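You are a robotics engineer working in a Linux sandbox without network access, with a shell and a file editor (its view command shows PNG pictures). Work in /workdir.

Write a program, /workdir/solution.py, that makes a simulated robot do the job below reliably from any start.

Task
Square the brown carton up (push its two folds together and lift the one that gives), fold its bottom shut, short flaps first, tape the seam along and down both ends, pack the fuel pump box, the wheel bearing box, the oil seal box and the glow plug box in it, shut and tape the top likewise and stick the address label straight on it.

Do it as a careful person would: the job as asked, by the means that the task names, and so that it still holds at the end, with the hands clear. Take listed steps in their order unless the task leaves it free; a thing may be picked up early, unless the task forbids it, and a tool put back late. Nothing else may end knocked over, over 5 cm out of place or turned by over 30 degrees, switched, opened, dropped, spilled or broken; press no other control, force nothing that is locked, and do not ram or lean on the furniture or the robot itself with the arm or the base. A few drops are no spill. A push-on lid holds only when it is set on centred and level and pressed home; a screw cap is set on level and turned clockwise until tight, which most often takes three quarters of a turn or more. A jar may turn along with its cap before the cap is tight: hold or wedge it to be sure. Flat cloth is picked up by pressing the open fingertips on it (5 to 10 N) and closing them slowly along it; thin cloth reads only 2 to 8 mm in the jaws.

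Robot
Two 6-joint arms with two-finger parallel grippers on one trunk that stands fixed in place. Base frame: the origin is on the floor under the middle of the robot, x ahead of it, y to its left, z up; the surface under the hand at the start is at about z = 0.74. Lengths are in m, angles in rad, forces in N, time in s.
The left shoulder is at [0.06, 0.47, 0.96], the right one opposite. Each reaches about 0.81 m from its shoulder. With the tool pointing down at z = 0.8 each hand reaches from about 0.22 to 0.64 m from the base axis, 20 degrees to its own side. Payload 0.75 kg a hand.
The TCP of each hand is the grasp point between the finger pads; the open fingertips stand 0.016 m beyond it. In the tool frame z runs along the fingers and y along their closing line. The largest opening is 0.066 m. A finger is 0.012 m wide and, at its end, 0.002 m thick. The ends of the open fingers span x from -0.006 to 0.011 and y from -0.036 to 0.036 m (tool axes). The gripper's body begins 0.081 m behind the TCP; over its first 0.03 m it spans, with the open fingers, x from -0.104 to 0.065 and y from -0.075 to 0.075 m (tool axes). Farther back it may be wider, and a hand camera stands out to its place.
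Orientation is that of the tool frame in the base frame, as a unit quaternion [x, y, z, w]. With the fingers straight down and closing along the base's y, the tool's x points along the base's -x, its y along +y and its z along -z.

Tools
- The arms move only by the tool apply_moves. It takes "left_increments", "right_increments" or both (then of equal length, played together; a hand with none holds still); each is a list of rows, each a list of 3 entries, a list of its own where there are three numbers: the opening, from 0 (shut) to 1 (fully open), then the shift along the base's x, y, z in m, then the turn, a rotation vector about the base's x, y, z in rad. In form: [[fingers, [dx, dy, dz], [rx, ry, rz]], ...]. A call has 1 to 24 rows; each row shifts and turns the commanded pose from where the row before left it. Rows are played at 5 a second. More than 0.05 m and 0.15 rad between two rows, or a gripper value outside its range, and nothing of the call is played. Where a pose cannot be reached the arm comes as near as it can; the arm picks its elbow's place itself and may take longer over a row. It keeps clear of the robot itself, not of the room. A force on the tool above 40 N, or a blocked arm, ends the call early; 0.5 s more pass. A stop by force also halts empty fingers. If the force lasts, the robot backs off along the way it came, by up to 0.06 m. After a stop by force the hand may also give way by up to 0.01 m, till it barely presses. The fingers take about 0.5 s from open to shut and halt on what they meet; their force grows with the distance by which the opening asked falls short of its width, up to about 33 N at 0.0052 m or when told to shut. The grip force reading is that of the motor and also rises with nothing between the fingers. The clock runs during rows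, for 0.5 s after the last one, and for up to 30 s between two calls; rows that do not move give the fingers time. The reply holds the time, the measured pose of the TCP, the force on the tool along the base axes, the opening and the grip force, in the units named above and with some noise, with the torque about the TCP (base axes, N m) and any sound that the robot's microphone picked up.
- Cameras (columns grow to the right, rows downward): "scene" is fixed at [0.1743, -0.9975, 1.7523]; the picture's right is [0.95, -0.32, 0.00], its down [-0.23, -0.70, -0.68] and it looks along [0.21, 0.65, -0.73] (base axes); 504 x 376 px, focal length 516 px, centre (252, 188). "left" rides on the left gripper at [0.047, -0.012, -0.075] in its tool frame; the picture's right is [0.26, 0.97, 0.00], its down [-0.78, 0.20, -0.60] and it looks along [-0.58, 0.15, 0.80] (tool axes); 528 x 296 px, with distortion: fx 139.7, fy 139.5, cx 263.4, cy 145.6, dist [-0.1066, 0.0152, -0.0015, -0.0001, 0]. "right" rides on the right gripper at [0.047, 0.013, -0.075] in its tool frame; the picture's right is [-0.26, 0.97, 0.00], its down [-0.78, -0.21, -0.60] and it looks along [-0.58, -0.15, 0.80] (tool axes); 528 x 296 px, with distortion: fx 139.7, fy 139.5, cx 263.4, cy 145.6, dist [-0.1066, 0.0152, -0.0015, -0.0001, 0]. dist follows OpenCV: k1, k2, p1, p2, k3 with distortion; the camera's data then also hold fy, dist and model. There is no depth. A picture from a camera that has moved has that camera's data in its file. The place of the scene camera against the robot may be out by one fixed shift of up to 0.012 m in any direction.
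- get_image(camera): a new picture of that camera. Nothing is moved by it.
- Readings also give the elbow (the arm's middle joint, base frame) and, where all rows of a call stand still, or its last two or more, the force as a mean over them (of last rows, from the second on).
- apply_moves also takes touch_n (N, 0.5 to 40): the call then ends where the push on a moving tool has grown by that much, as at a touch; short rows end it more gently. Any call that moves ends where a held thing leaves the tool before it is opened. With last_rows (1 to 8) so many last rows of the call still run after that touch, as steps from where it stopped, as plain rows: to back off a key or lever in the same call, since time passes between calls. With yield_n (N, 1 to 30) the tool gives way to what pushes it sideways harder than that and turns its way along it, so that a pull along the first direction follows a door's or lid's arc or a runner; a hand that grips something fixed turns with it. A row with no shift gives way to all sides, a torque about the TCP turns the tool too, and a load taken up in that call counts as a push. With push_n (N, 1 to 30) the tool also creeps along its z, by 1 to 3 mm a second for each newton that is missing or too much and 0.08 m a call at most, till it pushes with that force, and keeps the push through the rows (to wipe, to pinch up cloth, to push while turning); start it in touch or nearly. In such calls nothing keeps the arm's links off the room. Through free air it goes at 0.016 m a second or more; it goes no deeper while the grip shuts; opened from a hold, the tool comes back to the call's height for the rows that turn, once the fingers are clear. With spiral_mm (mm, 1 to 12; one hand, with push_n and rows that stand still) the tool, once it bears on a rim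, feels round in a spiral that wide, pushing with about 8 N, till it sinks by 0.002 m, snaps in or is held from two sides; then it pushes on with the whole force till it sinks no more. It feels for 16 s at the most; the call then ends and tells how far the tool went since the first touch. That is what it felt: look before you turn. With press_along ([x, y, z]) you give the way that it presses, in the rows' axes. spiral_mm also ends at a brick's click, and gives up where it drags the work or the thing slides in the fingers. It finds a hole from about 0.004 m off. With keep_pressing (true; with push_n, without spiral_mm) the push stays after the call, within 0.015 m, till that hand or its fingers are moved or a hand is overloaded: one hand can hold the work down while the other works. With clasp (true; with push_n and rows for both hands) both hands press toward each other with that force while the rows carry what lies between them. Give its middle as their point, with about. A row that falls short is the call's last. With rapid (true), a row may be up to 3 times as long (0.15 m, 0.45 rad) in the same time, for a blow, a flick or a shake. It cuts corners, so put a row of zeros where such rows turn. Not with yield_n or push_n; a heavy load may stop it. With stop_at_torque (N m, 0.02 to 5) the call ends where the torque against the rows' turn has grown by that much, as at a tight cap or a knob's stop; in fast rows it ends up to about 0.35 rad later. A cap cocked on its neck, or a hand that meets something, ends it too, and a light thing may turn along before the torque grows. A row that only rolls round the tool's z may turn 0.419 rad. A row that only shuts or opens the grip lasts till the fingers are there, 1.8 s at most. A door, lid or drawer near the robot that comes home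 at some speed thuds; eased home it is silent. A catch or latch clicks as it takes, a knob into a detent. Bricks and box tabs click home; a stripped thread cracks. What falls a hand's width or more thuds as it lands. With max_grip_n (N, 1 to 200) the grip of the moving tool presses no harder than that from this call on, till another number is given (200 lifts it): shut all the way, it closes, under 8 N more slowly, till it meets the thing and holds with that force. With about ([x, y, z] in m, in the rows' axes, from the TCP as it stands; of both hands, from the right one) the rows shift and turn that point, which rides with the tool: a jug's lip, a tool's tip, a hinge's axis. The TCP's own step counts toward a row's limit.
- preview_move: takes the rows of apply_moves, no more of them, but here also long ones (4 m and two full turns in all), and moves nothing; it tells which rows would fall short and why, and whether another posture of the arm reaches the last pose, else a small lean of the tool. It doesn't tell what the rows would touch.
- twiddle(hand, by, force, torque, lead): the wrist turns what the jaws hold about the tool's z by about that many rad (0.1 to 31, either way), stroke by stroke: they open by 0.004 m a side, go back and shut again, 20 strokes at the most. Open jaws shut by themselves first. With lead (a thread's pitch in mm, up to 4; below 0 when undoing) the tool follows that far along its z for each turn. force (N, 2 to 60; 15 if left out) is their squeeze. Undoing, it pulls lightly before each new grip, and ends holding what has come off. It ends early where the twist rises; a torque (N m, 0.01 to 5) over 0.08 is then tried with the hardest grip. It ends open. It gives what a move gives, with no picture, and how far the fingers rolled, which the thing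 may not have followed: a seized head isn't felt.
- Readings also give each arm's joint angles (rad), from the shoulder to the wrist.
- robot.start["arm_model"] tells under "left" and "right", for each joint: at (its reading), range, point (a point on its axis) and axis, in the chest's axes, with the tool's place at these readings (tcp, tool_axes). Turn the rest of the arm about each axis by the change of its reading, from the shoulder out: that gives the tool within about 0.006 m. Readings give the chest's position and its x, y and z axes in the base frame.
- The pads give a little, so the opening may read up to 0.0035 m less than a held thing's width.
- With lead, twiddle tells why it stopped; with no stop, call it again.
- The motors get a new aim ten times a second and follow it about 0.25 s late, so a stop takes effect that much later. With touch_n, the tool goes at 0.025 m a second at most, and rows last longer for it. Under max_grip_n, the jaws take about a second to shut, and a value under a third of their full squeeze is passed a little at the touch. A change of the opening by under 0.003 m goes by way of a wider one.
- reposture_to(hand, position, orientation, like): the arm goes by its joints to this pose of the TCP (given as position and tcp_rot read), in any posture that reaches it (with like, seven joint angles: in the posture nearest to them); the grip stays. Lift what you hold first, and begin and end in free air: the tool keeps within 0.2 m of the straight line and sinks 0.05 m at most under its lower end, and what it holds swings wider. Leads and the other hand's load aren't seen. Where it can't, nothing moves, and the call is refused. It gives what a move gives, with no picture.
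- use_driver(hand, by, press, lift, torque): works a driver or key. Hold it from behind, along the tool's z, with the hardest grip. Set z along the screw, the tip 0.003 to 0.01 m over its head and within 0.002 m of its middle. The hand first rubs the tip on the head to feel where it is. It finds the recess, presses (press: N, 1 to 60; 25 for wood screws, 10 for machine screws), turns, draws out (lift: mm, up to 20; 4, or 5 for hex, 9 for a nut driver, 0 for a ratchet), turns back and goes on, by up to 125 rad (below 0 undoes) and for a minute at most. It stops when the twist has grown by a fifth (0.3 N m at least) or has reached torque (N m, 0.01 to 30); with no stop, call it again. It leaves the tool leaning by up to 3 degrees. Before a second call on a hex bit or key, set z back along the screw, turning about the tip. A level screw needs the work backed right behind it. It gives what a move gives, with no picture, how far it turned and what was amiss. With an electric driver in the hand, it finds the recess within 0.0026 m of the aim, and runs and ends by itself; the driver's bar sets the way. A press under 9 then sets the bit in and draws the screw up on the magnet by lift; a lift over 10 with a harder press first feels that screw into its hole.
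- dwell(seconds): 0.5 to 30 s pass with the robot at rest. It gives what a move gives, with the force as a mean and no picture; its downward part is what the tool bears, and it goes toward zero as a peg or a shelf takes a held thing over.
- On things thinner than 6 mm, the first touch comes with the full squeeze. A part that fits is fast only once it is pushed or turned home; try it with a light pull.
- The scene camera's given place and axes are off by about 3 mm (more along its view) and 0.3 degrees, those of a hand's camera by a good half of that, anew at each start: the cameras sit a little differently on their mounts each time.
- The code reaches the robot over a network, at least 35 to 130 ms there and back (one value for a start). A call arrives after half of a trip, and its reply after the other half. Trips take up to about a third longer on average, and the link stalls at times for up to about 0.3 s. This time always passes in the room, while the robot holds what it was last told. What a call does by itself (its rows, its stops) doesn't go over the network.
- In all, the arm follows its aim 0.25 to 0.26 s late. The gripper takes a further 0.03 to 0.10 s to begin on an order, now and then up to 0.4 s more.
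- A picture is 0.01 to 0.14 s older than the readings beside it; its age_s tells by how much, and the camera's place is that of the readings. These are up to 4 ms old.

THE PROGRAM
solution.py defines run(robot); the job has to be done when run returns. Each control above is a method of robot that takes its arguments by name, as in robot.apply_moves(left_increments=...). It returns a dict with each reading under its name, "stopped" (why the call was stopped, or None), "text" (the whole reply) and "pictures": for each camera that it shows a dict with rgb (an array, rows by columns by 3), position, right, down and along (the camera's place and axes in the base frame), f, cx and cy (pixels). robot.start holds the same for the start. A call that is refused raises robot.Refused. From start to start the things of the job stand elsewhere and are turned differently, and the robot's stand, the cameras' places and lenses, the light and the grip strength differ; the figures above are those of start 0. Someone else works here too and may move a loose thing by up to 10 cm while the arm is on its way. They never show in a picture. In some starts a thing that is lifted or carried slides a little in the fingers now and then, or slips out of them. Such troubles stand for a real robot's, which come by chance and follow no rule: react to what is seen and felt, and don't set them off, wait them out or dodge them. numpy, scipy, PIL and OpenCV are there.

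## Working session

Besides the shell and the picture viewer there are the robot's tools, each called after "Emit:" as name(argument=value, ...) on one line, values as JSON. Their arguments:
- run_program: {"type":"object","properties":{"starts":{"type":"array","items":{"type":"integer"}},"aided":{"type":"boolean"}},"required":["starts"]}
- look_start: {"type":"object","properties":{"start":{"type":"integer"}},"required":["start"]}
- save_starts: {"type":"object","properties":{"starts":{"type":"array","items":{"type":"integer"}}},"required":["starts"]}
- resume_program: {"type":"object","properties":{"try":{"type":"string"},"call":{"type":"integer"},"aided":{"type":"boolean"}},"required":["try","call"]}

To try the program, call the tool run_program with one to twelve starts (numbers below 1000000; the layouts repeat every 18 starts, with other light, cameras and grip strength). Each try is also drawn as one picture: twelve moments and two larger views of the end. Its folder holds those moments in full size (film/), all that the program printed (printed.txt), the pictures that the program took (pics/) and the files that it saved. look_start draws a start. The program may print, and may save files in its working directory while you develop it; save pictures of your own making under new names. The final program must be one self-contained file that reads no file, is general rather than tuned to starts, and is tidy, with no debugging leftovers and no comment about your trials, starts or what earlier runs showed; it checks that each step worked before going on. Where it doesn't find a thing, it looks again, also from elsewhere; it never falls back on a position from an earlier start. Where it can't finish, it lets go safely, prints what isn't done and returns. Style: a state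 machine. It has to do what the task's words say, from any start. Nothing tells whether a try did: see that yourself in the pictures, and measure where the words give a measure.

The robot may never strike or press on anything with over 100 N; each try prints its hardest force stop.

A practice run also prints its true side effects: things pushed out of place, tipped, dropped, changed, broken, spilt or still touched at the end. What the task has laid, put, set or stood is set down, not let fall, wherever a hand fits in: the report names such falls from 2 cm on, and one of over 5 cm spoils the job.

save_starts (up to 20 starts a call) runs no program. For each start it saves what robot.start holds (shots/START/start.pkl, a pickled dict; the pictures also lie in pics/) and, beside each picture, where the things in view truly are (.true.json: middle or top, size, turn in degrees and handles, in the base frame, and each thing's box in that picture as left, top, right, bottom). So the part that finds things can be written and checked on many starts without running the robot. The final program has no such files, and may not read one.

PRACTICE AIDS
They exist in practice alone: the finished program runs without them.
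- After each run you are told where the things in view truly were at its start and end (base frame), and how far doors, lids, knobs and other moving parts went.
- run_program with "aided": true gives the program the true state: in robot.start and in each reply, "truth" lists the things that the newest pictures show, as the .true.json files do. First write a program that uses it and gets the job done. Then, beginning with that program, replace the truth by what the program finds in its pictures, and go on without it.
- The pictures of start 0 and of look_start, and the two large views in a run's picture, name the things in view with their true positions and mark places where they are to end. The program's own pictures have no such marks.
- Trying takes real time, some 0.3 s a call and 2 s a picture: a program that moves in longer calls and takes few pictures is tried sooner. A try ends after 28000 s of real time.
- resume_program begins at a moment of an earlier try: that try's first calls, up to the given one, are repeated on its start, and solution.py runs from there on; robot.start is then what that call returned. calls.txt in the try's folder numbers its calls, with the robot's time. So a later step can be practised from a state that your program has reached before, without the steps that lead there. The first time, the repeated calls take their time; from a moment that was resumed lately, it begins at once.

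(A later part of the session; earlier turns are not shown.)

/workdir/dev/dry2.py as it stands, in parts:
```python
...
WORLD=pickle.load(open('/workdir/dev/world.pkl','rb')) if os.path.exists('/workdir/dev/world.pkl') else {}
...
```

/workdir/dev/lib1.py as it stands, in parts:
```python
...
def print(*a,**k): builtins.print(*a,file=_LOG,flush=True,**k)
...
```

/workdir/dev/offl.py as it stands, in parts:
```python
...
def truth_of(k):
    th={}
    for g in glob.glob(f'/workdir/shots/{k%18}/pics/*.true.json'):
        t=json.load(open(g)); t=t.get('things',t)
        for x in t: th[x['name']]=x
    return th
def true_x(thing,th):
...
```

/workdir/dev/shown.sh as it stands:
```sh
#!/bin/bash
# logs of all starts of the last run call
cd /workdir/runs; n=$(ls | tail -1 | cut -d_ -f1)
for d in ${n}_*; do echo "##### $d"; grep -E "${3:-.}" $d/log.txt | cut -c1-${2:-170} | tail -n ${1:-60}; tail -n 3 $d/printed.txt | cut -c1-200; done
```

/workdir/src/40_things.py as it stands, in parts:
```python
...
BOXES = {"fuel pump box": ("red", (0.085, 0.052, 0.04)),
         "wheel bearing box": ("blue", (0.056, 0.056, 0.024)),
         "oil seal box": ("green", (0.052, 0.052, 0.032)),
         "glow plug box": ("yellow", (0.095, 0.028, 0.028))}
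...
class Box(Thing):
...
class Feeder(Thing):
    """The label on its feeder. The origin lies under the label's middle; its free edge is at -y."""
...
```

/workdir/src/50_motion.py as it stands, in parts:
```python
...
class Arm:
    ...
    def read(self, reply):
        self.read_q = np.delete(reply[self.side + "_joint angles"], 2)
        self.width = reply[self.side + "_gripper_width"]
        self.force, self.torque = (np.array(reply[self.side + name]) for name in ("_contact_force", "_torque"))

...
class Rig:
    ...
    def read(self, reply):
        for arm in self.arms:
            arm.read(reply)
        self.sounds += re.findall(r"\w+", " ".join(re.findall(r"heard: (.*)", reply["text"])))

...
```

Emit:
resume_program(try="068_start4", call=206)

```text
start 4: the program ran to its end; ended at 519 s after 162 calls; force stops 0; side effects: none; picture: runs/075_start4/film.png
truly, at the start (base frame, m): brown carton middle [0.475, -0.177, 0.742], turned -90.0 degrees; fuel pump box middle [0.499, 0.108, 0.76], turned -65.0 degrees; brown carton inside top [0.43, -0.177, 0.818], turned -90.0 degrees; wheel bearing box middle [0.361, -0.005, 0.752], turned 19.0 degrees; oil seal box middle [0.504, -0.023, 0.756], turned 6.0 degrees; glow plug box middle [0.37, 0.138, 0.754], turned -94.0 degrees; address label middle [0.61, 0.083, 0.815], turned -90.0 degrees; brown carton left bottom flap middle [0.39, -0.142, 0.748], turned to 0.0 degrees (shut 90.0, open 0.0); brown carton front bottom flap middle [0.386, -0.177, 0.742], turned to 0.0 degrees (shut 90.0, open 0.0); brown carton back bottom flap middle [0.386, -0.327, 0.751], turned to 0.0 degrees (shut 90.0, open 0.0); brown carton left wall middle [0.475, -0.142, 0.748], turned to 2.0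 degrees (shut 90.0, open 0.0); brown carton back wall middle [0.475, -0.327, 0.751], turned to 178.0 degrees (shut 90.0, open 0.0); brown carton left top flap middle [0.56, -0.142, 0.748], turned to 0.0 degrees (shut 90.0, open 0.0); brown carton front top flap middle [0.564, -0.177, 0.742], turned to 0.0 degrees (shut 90.0, open 0.0); brown carton back top flap middle [0.564, -0.327, 0.751], turned to 0.0 degrees (shut 90.0, open 0.0)
truly, at the end (base frame, m): brown carton middle [0.45, -0.147, 0.793], turned -32.0 degrees; fuel pump box middle [0.499, 0.108, 0.76], turned -65.0 degrees; brown carton inside top [0.409, -0.212, 0.748], turned -32.0 degrees; wheel bearing box middle [0.361, -0.005, 0.752], turned 19.0 degrees; oil seal box middle [0.504, -0.023, 0.756], turned 6.0 degrees; address label middle [0.61, 0.083, 0.815], turned -90.0 degrees; brown carton back top flap middle [0.368, -0.292, 0.879], turned to -18.5 degrees (shut 90.0, open 0.0); brown carton front top flap middle [0.452, -0.143, 0.881], turned to -7.5 degrees (shut 90.0, open 0.0); brown carton left top flap middle [0.317, -0.155, 0.878], turned to -0.1 degrees (shut 90.0, open 0.0); brown carton back wall middle [0.374, -0.281, 0.792], turned to 92.6 degrees (shut 90.0, open 0.0); brown carton right top flap middle [0.507, -0.273, 0.878], turned to 0.4 degrees (shut 90.0, open 0.0); brown carton left wall middle [0.317, -0.155, 0.793], turned to 87.4 degrees (shut 90.0, open 0.0); brown carton front bottom flap middle [0.43, -0.179, 0.742], turned to 89.8 degrees (shut 90.0, open 0.0); brown carton back bottom flap middle [0.394, -0.248, 0.742], turned to 89.9 degrees (shut 90.0, open 0.0); brown carton right wall middle [0.507, -0.273, 0.793], turned to 87.4 degrees (shut 90.0, open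 0.0); brown carton left bottom flap middle [0.35, -0.174, 0.746], turned to 89.7 degrees (shut 90.0, open 0.0)
truly, parts that move: brown carton left bottom flap turns from 90 (shut) to 0 (open) degrees: 0 at the start, 0 to 90 on the way, 89.7 at the end; brown carton front bottom flap turns from 90 (shut) to 0 (open) degrees: 0 at the start, 0 to 89.8 on the way, 89.8 at the end; brown carton back bottom flap turns from 90 (shut) to 0 (open) degrees: 0 at the start, 0 to 90.3 on the way, 89.9 at the end; brown carton left wall turns from 90 (shut) to 0 (open) degrees: 2 at the start, 2 to 87.4 on the way, 87.4 at the end; brown carton back wall turns from 90 (shut) to 0 (open) degrees: 178 at the start, 92.6 to 178 on the way, 92.6 at the end; brown carton left top flap turns from 90 (shut) to 0 (open) degrees: 0 at the start, -0.2 to 0 on the way, -0.1 at the end; brown carton front top flap turns from 90 (shut) to 0 (open) degrees: 0 at the start, -19.9 to 0 on the way, -7.5 at the end; brown carton back top flap turns from 90 (shut) to 0 (open) degrees: 0 at the start, -36.6 to 4.1 on the way, -18.5 at the end
```

```bash
cd /workdir; dev/shown.sh 90 220
```

```text
##### 075_start4
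  follow_gun #211 gun not seen
   GUN on wall #222 gun not seen T0.85 w22.0 0 set()
   GUN on top #238 gun not seen T-0.46 w21.8 3 {'rip'}
   GUN half #241 gun not seen T0.24 w21.6 6 {'rip'}
   GUN end #254 gun not seen T0.45 w21.6 8 {'rip'}
   GUN past #258 gun not seen T-0.30 w21.6 8 {'rip'}
   GUN near wall #262 gun not seen T-0.90 w22.0 8 {'rip'}
   GUN down #265 gun not seen T-0.84 w22.0 9 {'rip'}
      NOTE #266 heard: snap
   GUN cut #268 gun not seen T-0.74 w22.4 9 {'rip', 'snap'}
=== put_gun_back at call 276 t=380 cpu=2
  again #289 tape gun moved 8 q0.65 at(518,-594)11 err(3,-2,1)
=== check_tape at call 289 t=402 cpu=3
  follow #297 no truth
   tape #################################################################
=== turn_over at call 297 t=427 cpu=4
clasped #309 l (455,-125,850) e(10,-1,8) r(-1,-1,1) F(3,8,1) w0.0 lee0.18
clasped #309 r (377,-298,841) e(2,-1,-1) r(-0,-0,-1) F(-4,-7,1) w65.6 lee0.68
   TRUTH clasped #310 None
moved #311 l (454,-126,957) e(4,2,1) r(-0,-0,-0) F(4,7,-2) w0.0 lee0.35
moved #311 r (377,-297,946) e(2,-1,-1) r(-0,-0,-0) F(-5,-8,-3) w65.8 lee0.68
   TRUTH moved #312 None
moved #313 l (440,-128,944) e(3,1,-3) r(0,-0,0) F(6,4,-3) w0.0 lee0.37
moved #313 r (370,-301,937) e(4,-1,2) r(1,0,-0) F(-4,-7,2) w66.0 lee0.50
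   TRUTH moved #314 None
moved #316 l (446,-136,924) e(7,1,-0) r(-0,-0,1) F(0,13,0) w0.0 lee0.30
moved #316 r (362,-303,933) e(-1,1,1) r(-0,0,0) F(-3,-9,-2) w66.0 lee0.57
   TRUTH moved #317 None
moved #320 l (450,-136,818) e(11,1,2) r(-1,-0,1) F(0,13,4) w0.0 lee0.08
moved #320 r (366,-303,824) e(3,2,-0) r(1,-1,-0) F(-6,-7,6) w65.4 lee0.45
   TRUTH moved #321 None
  follow #330 no truth
=== spread at call 330 t=472 cpu=6
  follow #339 no truth
astride #351 l (416,-135,904) e(-2,2,-3) r(0,0,0) F(-0,-1,1) w30.0 lee0.28
astride #351 r (362,-283,912) e(2,0,1) r(0,-0,0) F(1,1,1) w29.6 lee0.69
   TRUTH astride #353 None
bent #356 l (417,-109,903) e(-30,-21,10) r(-2,-0,-3) F(-3,-9,4) w31.2 lee0.42
bent #356 r (334,-322,903) e(2,8,6) r(1,-2,1) F(2,7,3) w30.8 lee0.58
   TRUTH bent #359 None
  follow #368 no truth
=== pack at call 368 t=518 cpu=7
sounds {'rip', 'snap'}
```

View /workdir/runs/075_start4/film.png

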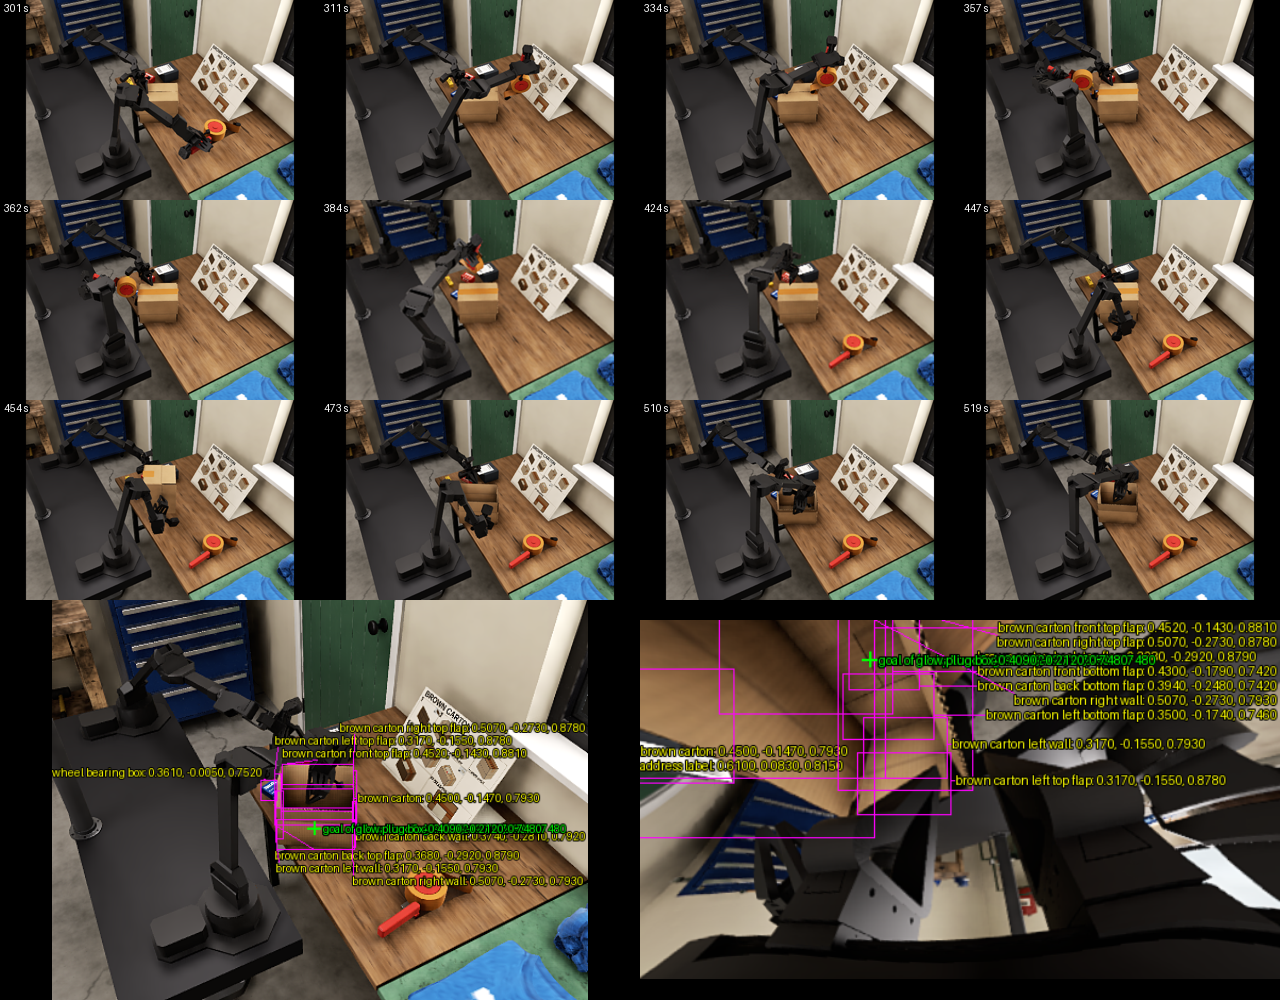

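```bash
cd /workdir; cat dev/unwrap.py; cat dev/ana.py; ls runs/075_start4 | tr '\n' ' '; cat dev/tile.py
```

```text
# unwrap.py run n... : the carton's FAR wall, top and NEAR wall laid flat (1 px = 0.5 mm), from pictures n
exec(open('/workdir/dev/ana.py').read())
class SP: pass
SPY=SP()
run=sys.argv[1]; rows=[]
for n in map(int,sys.argv[2:]):
    job=lastjob(run,n); sh=shot_of(job,run,n); tr=pickle.load(open(f'/workdir/runs/{run}/p{n:04d}.pkl','rb'))[2]
    c=job.carton; f=c.frame(); e=LENGTH/2+CARD; top=HINGES[0]+CARD/2
    s,y=np.meshgrid(np.arange(-e-0.105,e+0.105,0.0005),np.arange(-0.08,0.08,0.0005))
    P=apply(f,np.dstack([np.clip(s,-e,e),y,top-np.maximum(np.abs(s)-e,0)]))
    im=sh.sample(sh.rgb,sh.project(P))[...,::-1].copy()
    for k in (-e-0.05,-e,e,e+0.05): x=int((k+e+0.105)/0.0005); im[::6,x]=(255,255,0)
    im[160,::6]=(255,255,0); rows.append(im)
cv2.imwrite('/workdir/v/a.png',np.vstack(rows))
import sys
import glob,pickle,os
src=''.join(open(f).read() for f in sorted(glob.glob('/workdir/src/[0-9]*.py')))
h=open('/workdir/dev/harness.py').read().replace("_LOG=open('log.txt','w')","_LOG=sys.stdout")
exec(src+h)
class U(_U):
    def persistent_load(s,n): return None if n=='SPY' else globals()[n]
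def loadjob(run,n): return U(open(f'/workdir/runs/{run}/job_{n}.pkl','rb')).load()[0]
def lastjob(run,n): return loadjob(run,max(k for k in (int(os.path.basename(f)[4:-4]) for f in glob.glob(f'/workdir/runs/{run}/job_*.pkl')) if k<=n))
def shot_of(job,run,n):
    c,pic,tr,rd=pickle.load(open(f'/workdir/runs/{run}/p{n:04d}.pkl','rb')); rd=dict(rd); rd['text']=''; job.rig.read(rd); return job.rig.shot(c,pic)
def draw(shot,things,name,sc=2,others=()):
    ev=Evidence(things,[shot],[],5,others); im=cv2.resize(shot.rgb[...,::-1],None,fx=sc,fy=sc,interpolation=cv2.INTER_CUBIC)
    for u,s in zip(ev.pixels,ev.support() if len(ev.edge) else []): cv2.circle(im,tuple(np.round((u+0.5)*sc-0.5).astype(int)),1,(0,255,0) if s>0.5 else (255,0,255),-1)
    cv2.imwrite(name,im)
def truecarton(run,n):
    f=pickle.load(open(f'/workdir/runs/{run}/f{n:04d}.pkl','rb'))
    t=Carton(np.eye(4),0); t.x[6:]=f[3][1]; t.hanging=False; t.put(f[3][0]); return t
calls.pkl calls.txt f0297.pkl f0330.pkl f0339.pkl f0368.pkl film film.png gun211_0.png gun211_1.png gun211_2.png job_276.pkl job_289.pkl job_297.pkl job_330.pkl job_368.pkl log.txt p0209.pkl p0210.pkl p0211.pkl p0221.pkl p0222.pkl p0237.pkl p0238.pkl p0240.pkl p0241.pkl p0253.pkl p0254.pkl p0257.pkl p0258.pkl p0261.pkl p0262.pkl p0264.pkl p0265.pkl p0267.pkl p0268.pkl p0288.pkl p0289.pkl p0293.pkl p0296.pkl p0297.pkl p0310.pkl p0312.pkl p0314.pkl p0317.pkl p0321.pkl p0328.pkl p0329.pkl p0330.pkl p0337.pkl p0338.pkl p0339.pkl p0352.pkl p0353.pkl p0357.pkl p0358.pkl p0359.pkl p0366.pkl p0367.pkl p0368.pkl pics printed.txt solution.py #!/usr/bin/env python3
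import sys,cv2,numpy as np,os
# tile.py out cols scale files...
out,cols,sc=sys.argv[1],int(sys.argv[2]),float(sys.argv[3])
ims=[]
for f in sys.argv[4:]:
    crop=None
    if '@' in f: f,c=f.split('@'); crop=list(map(int,c.split(',')))
    im=cv2.imread(f)
    if crop: im=im[crop[1]:crop[3],crop[0]:crop[2]]
    im=cv2.resize(im,None,fx=sc,fy=sc,interpolation=cv2.INTER_CUBIC if sc>1 else cv2.INTER_AREA)
    cv2.putText(im,os.path.basename(f)[:-4],(3,14),0,0.5,(0,255,255),1)
    ims.append(im)
h=max(i.shape[0] for i in ims); w=max(i.shape[1] for i in ims)
rows=(len(ims)+cols-1)//cols
g=np.zeros((rows*h,cols*w,3),np.uint8)
for k,im in enumerate(ims): g[k//cols*h:k//cols*h+im.shape[0],k%cols*w:k%cols*w+im.shape[1]]=im
cv2.imwrite('/workdir/v/'+out+'.png',g)
```

```bash
cd /workdir; python3 dev/unwrap.py 075_start4 293 296
```

```text
(no output)
```

View /workdir/v/a.png

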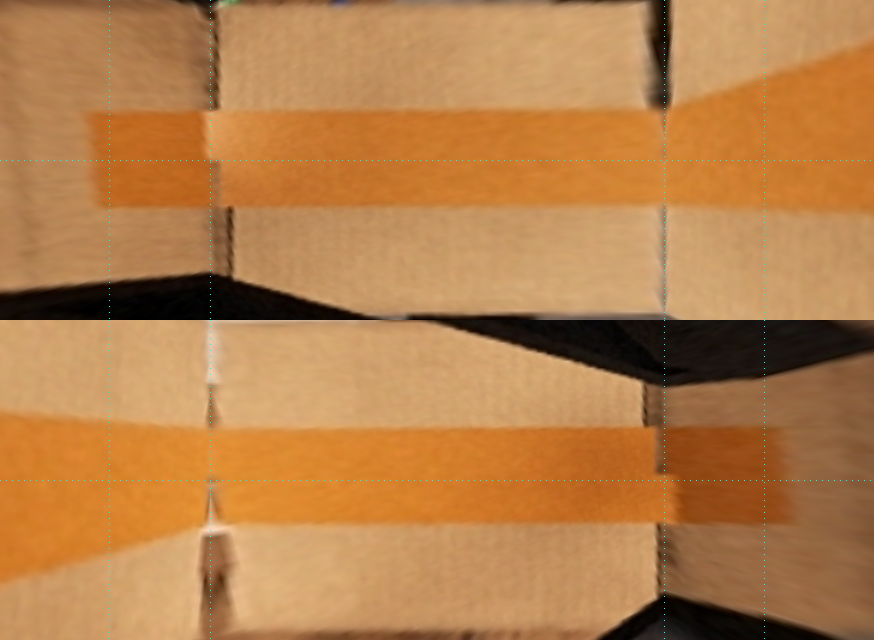

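```bash
cd /workdir; sed -n 305,358p src/60_job.py; cat dev/dry2.py dev/drypatch.py dev/dryall.sh; grep -l -i label dev/*.py
```

```text
        arm.travel(*frames)
        arm.move(frames[1])
        arm.settle()
        return frames[2:]

    def fold_short(self):
        for wall in (FAR, NEAR):
            self.right.move(*self.rake(wall, 0, (0.053, 0.013, 30), (0.054, -0.002, 30), (0.046, -0.018, 30)), speed=0.05)
            self.right.settle(Z)
            self.rig.robot.dwell(seconds=CREASING)
            self.right.shift(Z * 0.146 - self.carton.walls()[2][wall] * 0.008)
            self.carton.flaps[UPPER, wall] = 66
            self.follow(self.look("right", "scene"), corner=1.5, flaps=np.eye(4)[wall] * 7 + 1)
        return "fold_long"

    def on_rim(self, *angles):
        """Frames in which the back of the left hand's lower finger lies on the LEFT flap's rim."""
        def frame(angle):
            tool = leaning(azimuth(self.carton.frame()[:3, 1]) + 25, np.interp(angle, (45, 90), (88, 63)), 90)
            tool = facing(tool, X)
            return pose(self.carton.flap_point(LEFT, FLAP, 0.076, angle), tool) @ pose(Y * 0.008 * np.sign(tool[2, 1]))

        return [frame(angle) for angle in angles]

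    def fold_long(self):
        """The right hand holds both short flaps down from between them while the left one folds a long flap."""
        carton, left, right = self.carton, self.left, self.right
        course, across, _ = axes(carton.frame()).T
        tool = facing(pointing(course * 0.49 - across * 0.035 - Z, course), across)
        hold = tip_at(carton.near(LEFT, 0.084, -0.019, 0.0265), tool)
        arc = self.on_rim(*np.linspace(carton.flaps[UPPER, LEFT], 45, 5), 60, 75, 88)
        left.grip, right.grip = 0.0, 1.0
        right.travel(raised(hold, 0.13), hold)
        left.travel(raised(arc[0], 0.025), *arc)
        right.move(raised(hold, 0.045))
        right.settle()
        right.move(hold, speed=0.04)
        right.settle(Z)
        left.move(raised(arc[0], 0.006))
        left.settle()
        left.move(arc[0])
        left.press(across * 1.5 - Z * 7)
        left.move(*arc[1:5], speed=0.04)
        right.move(raised(hold, 0.02), shifted(hold, across * 0.02 + Z * 0.06), shifted(hold, across * 0.02 + Z * 0.14))
        left.press(-Z * 7)
        left.move(*arc[5:], speed=0.05)
        left.press(-Z * 12)
        carton.flaps[UPPER] = 90, 90, carton.flaps[UPPER, RIGHT], 90
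        self.follow(self.look("right", "left", "scene"), corner=1.5, flaps=vec(2, 0, 2, 0))
        return "shut"

    def shut(self):
        """The right hand folds the other long flap; then a finger of the left one lies across the seam."""
        carton, left, right = self.carton, self.left, self.right
"""kinematic dry run: python dry2.py layouts... ; perfect tracking, no vision"""
import glob,json,pickle,sys,time,os,traceback
exec(''.join(open(f).read() for f in sorted(glob.glob('/workdir/src/[0-9]*.py'))))
_o=open('/workdir/dev/offl.py').read().split('\n'); exec('\n'.join(_o[2:]))
WORLD=pickle.load(open('/workdir/dev/world.pkl','rb')) if os.path.exists('/workdir/dev/world.pkl') else {}
class St: pass
def note(rig,arms):
    for a in arms:
        a.read_q=a.aim_q.copy(); a.width=max(a.grip*OPENING,getattr(a,'fakew',0.0024))
        St.lee[a.side]=min(St.lee[a.side],leeway(a.aim_q))
    b=[a.balls(a.aim_q) for a in rig.arms]
    e=[x[:42] for x in b] if St.state in('square_up','turn_over','stand_up') else b
    St.gap=min(St.gap,(norm(e[0][:,None,:3]-e[1][:,:3],axis=2)-e[0][:,None,3]-e[1][:,3]).min())
    if St.state in('square_up','stand_up'): b=e
    d=distance_to([STAND]); St.stand=min(St.stand,min((d(x[:,:3])-x[:,3]).min() for x in b))
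    j=St.job; ts=[t for t in j.standing() if t is not j.carton and t is not j.flat and t is not getattr(j,'target',None)]
    for t in ts:
        d=distance_to(t.blocks()); g=min((d(x[:,:3])-x[:,3]).min() for x in b)
        if g<St.th[0]: St.th=(g,t.name[:4])
def play(s,joints):
    for qs in zip(*joints.values()):
        for a,q in zip(joints,qs): a.aim_q=np.array(q)
        note(s,joints); St.rows+=1
Rig.play=play; Rig.send=lambda s,c:None
def rep(s,q): s.aim_q=q; s.read_q=q.copy(); St.rep+=1
Arm.reposture=rep; Arm.settle=lambda *a,**k:None
def feel(s,d,limit,*a,**k): s.shift(d*limit*0.45); return True
Arm.feel=feel
Job.follow=lambda *a,**k:None; Job.find_again=lambda *a,**k:0.0; Job.look=lambda *a:[]
if os.path.exists('/workdir/dev/drypatch.py'): exec(open('/workdir/dev/drypatch.py').read())
def dry(k,verbose):
    st=pickle.load(open(f'/workdir/shots/{k}/start.pkl','rb')); job=St.job=Job(Fake(st)); th=truth_of(k); job.rig.robot.dwell=lambda **k:st
    job.eye=np.array(st['pictures']['scene']['position']); job.edge=bench_edge([job.rig.shot('scene',st['pictures']['scene'])])
    for t in job.things:
        x=true_x(t,th); x=WORLD.get(k,{}).get(t.name) if x is None else x
        t.found=True; t.x=np.array(x if x is not None else (0.5,-0.55,8) if t is job.gun else (0.79,-0.2,-90),float)
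    for a in job.rig.arms: a.aim_q=a.read_q=a.posture_for([pose((0.36,-0.27*SIDES[a.side],1.03),leaning(0,10))])[0]
    state='lay_out'; out=f'{k} edge {job.edge:.3f}: '; n=0
    while hasattr(job,state) and n<60:
        St.lee={'left':9,'right':9}; St.gap=St.stand=9; St.th=(9,''); St.rep=St.rows=0; St.state=state; n+=1
        try: nx=getattr(job,state)()
        except Trouble as e: out+=f'\n   !! {state}: {e} line {[f.lineno for f in traceback.extract_tb(e.__traceback__)][1]}'; break
        if verbose or min(St.lee.values())<0.08 or St.gap<0.012 or St.stand<0.0 or St.th[0]<0.008:
            out+=f"\n   {state}: lee {min(St.lee['left'],1):.2f} {min(St.lee['right'],1):.2f} arms {min(St.gap,1)*1000:.0f} stand {min(St.stand,1)*1000:.0f} {St.th[1]} {min(St.th[0],1)*1000:.0f} rep {St.rep} rows {St.rows}"
        if nx=='fold_short' and state=='stand_up': out+=f' at {mm(place(job.carton.frame())[:2])} flat {mm(job.flat.x[:2])}'
        state=nx
    print(out,flush=True)
if __name__=='__main__':
    v='-v' in sys.argv
    for k in [int(a) for a in sys.argv[1:] if a!='-v'] or range(18): dry(k,v)
gunlog=truth=show=lambda *a,**k:None
fit=lambda *a,**k:None
_f=Arm.fingers
def _fingers(s,o):
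    s.fakew={'take_gun':0.0216}.get(St.state,0.0024) if s.side=='right' else 0.0024; _f(s,o)
Arm.fingers=_fingers
if os.environ.get('Q'):
    _t=Arm.travel
    def _travel(s,*f,**k):
        g=s.posture_for(f,k.get('wrist',0))
        if St.state in os.environ['Q'].split(','): print('  travel',St.state,s.side,fm(s.aim_q,2),'->',g[0] is not None and fm(g[0],2),f'{g[1]:.2f}',mm(place(f[0])))
        return _t(s,*f,**k)
    Arm.travel=_travel
log=lambda *a,**k:None
def _torque(s):
    f,p=s.loads.get('press',(np.zeros(3),np.zeros(3))); return np.cross(axes(s.aim)@p,f)*1.3
Arm.torque=property(_torque,lambda s,v:None)
_ct=Job.check_tape
def _check(s):
    try: _ct(s)
    except Trouble: raise
    return 'take_label' if s.upright else 'turn_over'
Job.check_tape=_check
#!/bin/bash
cd /workdir; python3 dev/dry2.py $V 0 1 2 3 4 5 6 7 8 > /tmp/d1.txt 2>&1 & python3 dev/dry2.py $V 9 10 11 12 13 14 15 16 17 > /tmp/d2.txt 2>&1; wait; cat /tmp/d1.txt /tmp/d2.txt > /tmp/d.txt
python3 - "$1" <<'PY'
import re,sys
out=''
for l in open('/tmp/d.txt'):
    if ' edge ' in l: out+='\n'+l.split()[0]+':'
    elif re.search(sys.argv[1]+'|!!|Error',l): out+=' '+re.sub(r' rows \d+.*| at \(.*','',l.strip())+' |'
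print(out)
PY
dev/drypatch.py
dev/g7.py
dev/offl.py
dev/pnp.py
```

```bash
cd /workdir; cat dev/g7.py; python3 - <<'E'
exec(open('/workdir/dev/dry2.py').read().split('def dry')[0])
for k in range(18):
    th=truth_of(k); out=[]
    for t in [Box(n) for n in BOXES]+[Feeder('address label')]:
        x=true_x(t,th); x=WORLD.get(k,{}).get(t.name) if x is None else x
        out.append('%4d %4d %4d'%(x[0]*1000,x[1]*1000,x[2]) if x is not None else 'None')
    print('%2d'%k,' | '.join(out))
E
```

```text
def rake(b,n,end='bottom',t=30,h='right',side=None,along=0.0):
    c=Carton(*b.ctx['c']); H=c.flap(n,end,0,along=along); i=-c.wall(n)[2]; i=unit(i*[1,1,0]); short=n in('left','right')
    a0=rad(c.fl.get((n,end),0)); ex,ez=76*np.sin(a0),76*np.cos(a0)
    R=frame(-Z*np.cos(rad(t))-i*np.sin(rad(t)),i)
    if R[:,0]@(Y if side is None else side)<0: R=R@Rz(np.pi)
    P=lambda x,z: tip(H+i*x/1000+Z*z/1000,R)
    b.goto(h,[(P(ex-20,115),R),(P(-20,60),R),(P(45,30),R),(P(45,-20),R)],0.0)
    b.quiet=True
    b.move(**{h:(P(ex-20,85),)}); b.settle(n=1,**{h:(P(ex-20,80),R)}); b.feel(h,lim=4)
    off=b.cmd[h][0]-P(ex-20,64)
    go=lambda *xz,step=0.008: b.move(step=step,**{h:[(P(x,z)+off,) for x,z in xz]})
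    b.quiet=False
    go((ex-18,60),(8,53)); truth(b,'20')
    go((28,42),(45,28)); truth(b,'53')
    if short: go((53,13),(55,-2),(40,-10),(20,-16)); truth(b,'deep')
    else: go((53,13),(55,-4)); truth(b,'90')
    b.last=b.r.dwell(seconds=5); b.n+=1
    go((35,120),step=0.03); truth(b,'free'); b.mark('raked '+n)
def side_hand(az,tilt,camdir):
    R=tool(az,tilt,90)
    return R if R[:,0]@camdir>0 else R@Rz(np.pi)
def st_long1(b,end='bottom'):
    c=Carton(*b.ctx['c']); n='front' if c.wall('front')[2][1]>0 else 'back'
    e=c.R[:,0]*np.sign(c.R[0,0]); i=-c.wall(n)[2]; i=unit(i*[1,1,0])
    M=(c.flap('left',end)+c.flap('right',end))/2+i*0.03; zh=c.flap('left',end,0)[2]
    R=frame(-Z,e); R=R if R[1,0]>0 else R@Rz(np.pi)
    H=c.flap(n,end,0)-e*0.05
    L=lambda x,z,t: (tip(H+i*x/1000+Z*z/1000,side_hand(-80,t,X)),side_hand(-80,t,X))
    b.goto('left',[L(-30,130,88),L(20,90,88),L(70,50,70),L(60,0,55)],0.0)
    b.goto('right',[(tip(M+Z*0.1,R),R),(tip(M-Z*0.04,R),R)],0.3)
    b.move(right=(tip(M+Z*0.01,R),)); b.settle(right=(tip(M-Z*0.012,R),R),n=2)
    b.move(right=(None,None,1.0),hold=2); truth(b,'spread',('scene','right'))
    b.by('right',-Z*(M[2]-zh+0.002),0.88,step=0.005); truth(b,'both down',('scene','right')); b.mark('both down')
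    b.move(left=L(20,115,88)); b.settle(left=L(20,105,88),n=1); b.feel('left',lim=4); off=b.cmd['left'][0]-L(20,86,88)[0]
    go=lambda *p,step=0.008: b.move(step=step,left=[(L(*q)[0]+off,L(*q)[1]) for q in p])
    go((22,76,88),(48,66,85)); truth(b,'20')
    go((66,44,75)); truth(b,'45'); b.mark('45')
    b.move(right=(None,None,0.3),hold=1); b.by('right',Z*0.12+i*0.05); truth(b,'out')
    go((70,10,65),(66,-16,58)); truth(b,'90'); b.last=b.r.dwell(seconds=5); b.n+=1
    go((40,90,65),step=0.03); truth(b,'free'); b.mark('long1')
def st_bar(b,end='bottom',along=-0.06,press=0.028):
    c=Carton(*b.ctx['c']); e=c.R[:,0]*np.sign(c.R[0,0])
    S=(c.flap('front',end,0)+c.flap('back',end,0))/2+e*along
    R=side_hand(-80,62,X); P=lambda z: tip(S+hdir(-80)*0.022+Z*z,R)
    b.goto('left',[(P(0.09),R),(P(-0.02),R)],0.0)
    b.move(left=(P(0.065),)); b.settle(left=(P(0.055),R),n=1)
    b.by('left',-Z*(0.05+press),step=0.008); truth(b,'bar',('scene','left')); b.mark('bar')
def lab(b,tag,cams=('scene','left','right')):
    d={}
    for c in cams: d.update({t['name']:t for t in b.pic(c).get('truth',[])})
    t=d.get('address label'); print('   LABEL',tag,t and (t['centre'],t['yaw'],t['tilt'],t['size']),'tcp',mm(truepose(b,'left')[0]))
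def run(robot):
    b=Bot(robot)
    R=side_hand(0,50,Y); E=V(0.39,-0.07,0.75)
    b.goto('right',[(V(0.44,-0.20,0.83),tool(90,60,180))],1.0)
    P=lambda d,z=0: cmdpose('left',tip(E+X*d+Z*z,R),R,b.q('left'))
    b.move(left=[P(0,0.15),P(0.0,0.10)]); b.settle(left=P(0,0.10),n=2); lab(b,'above',('scene','right'))
    for d,z in ((0.012,0.075),(0.0,0.05),(-0.006,0.03),(-0.008,0.015)):
        b.move(left=P(d,z+0.0),step=0.006); b.settle(left=P(d,z),n=1); lab(b,z,('scene','right'))
    b.mark('low')
    b.move(left=(None,None,0.3),hold=3); lab(b,'open',('scene','right'))
    b.by('left',-X*0.02,step=0.005); lab(b,'back',('scene','right'))
    b.by('left',-X*0.04+Z*0.04,step=0.005); lab(b,'back',('scene','right'))
 0  496  192   41 |  351   12  -42 |  542  -32  -81 |  384  192 -143 |  610   83  -90
 1  378  225  -78 |  574   17  171 |  428  103 -112 |  301  192 -104 |  560  133  -90
 2  520  108   25 |  366   74 -168 |  514   -1  -82 |  387  147 -177 |  636  106  -72
 3  510  195  -82 |  407   69 -130 |  516   65  -12 |  351  204  145 |  633  177 -110
 4  499  108  -65 |  361   -5   19 |  504  -23    6 |  370  138  -94 |  610   83  -90
 5  428  136   -9 |  529  -80  -93 |  429  -41  -59 |  442   51  169 |  560   33  -90
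 6  494  200 -114 |  390  116  -63 |  478   39  173 |  392  223  106 |  600  175  -97
 7  479  196   88 |  303   66  -91 |  476   97  156 |  396  100  -90 |  589  177  -89
 8  440  286  167 |  324   98   89 |  437  179 -123 |  328  198  -11 |  561  187  -66
 9  417  181   72 |  298   28   -1 |  415   45 -101 |  300  140   82 |  539  170 -105
10  470  120   12 |  358  -15  -20 |  456   23   52 |  332   99  115 |  583   69  -75
11  316  161  -22 |  316   49   42 |  459   92   54 |  412  264 -177 |  560  133  -90
12  407  208 -153 |  298   24 -158 |  388   34 -123 |  302  192   70 |  560  119  -70
13  505  169 -177 |  499  244  -80 |  547   25   79 |  346  204   92 |  610  133  -90
14  413  239 -115 |  344   93  -66 |  446   82  154 |  298  206   70 |  553  129  -65
15  398  248   63 |  355   85   81 |  440   74  -26 |  308  261   99 |  584  118  -98
16  494  179 -130 |  329   95   90 |  417   77 -160 |  358  207 -109 |  610  183  -90
17  538  199   98 |  326   71  -90 |  414  127  150 |  313  199   93 |  587   53  -79
```

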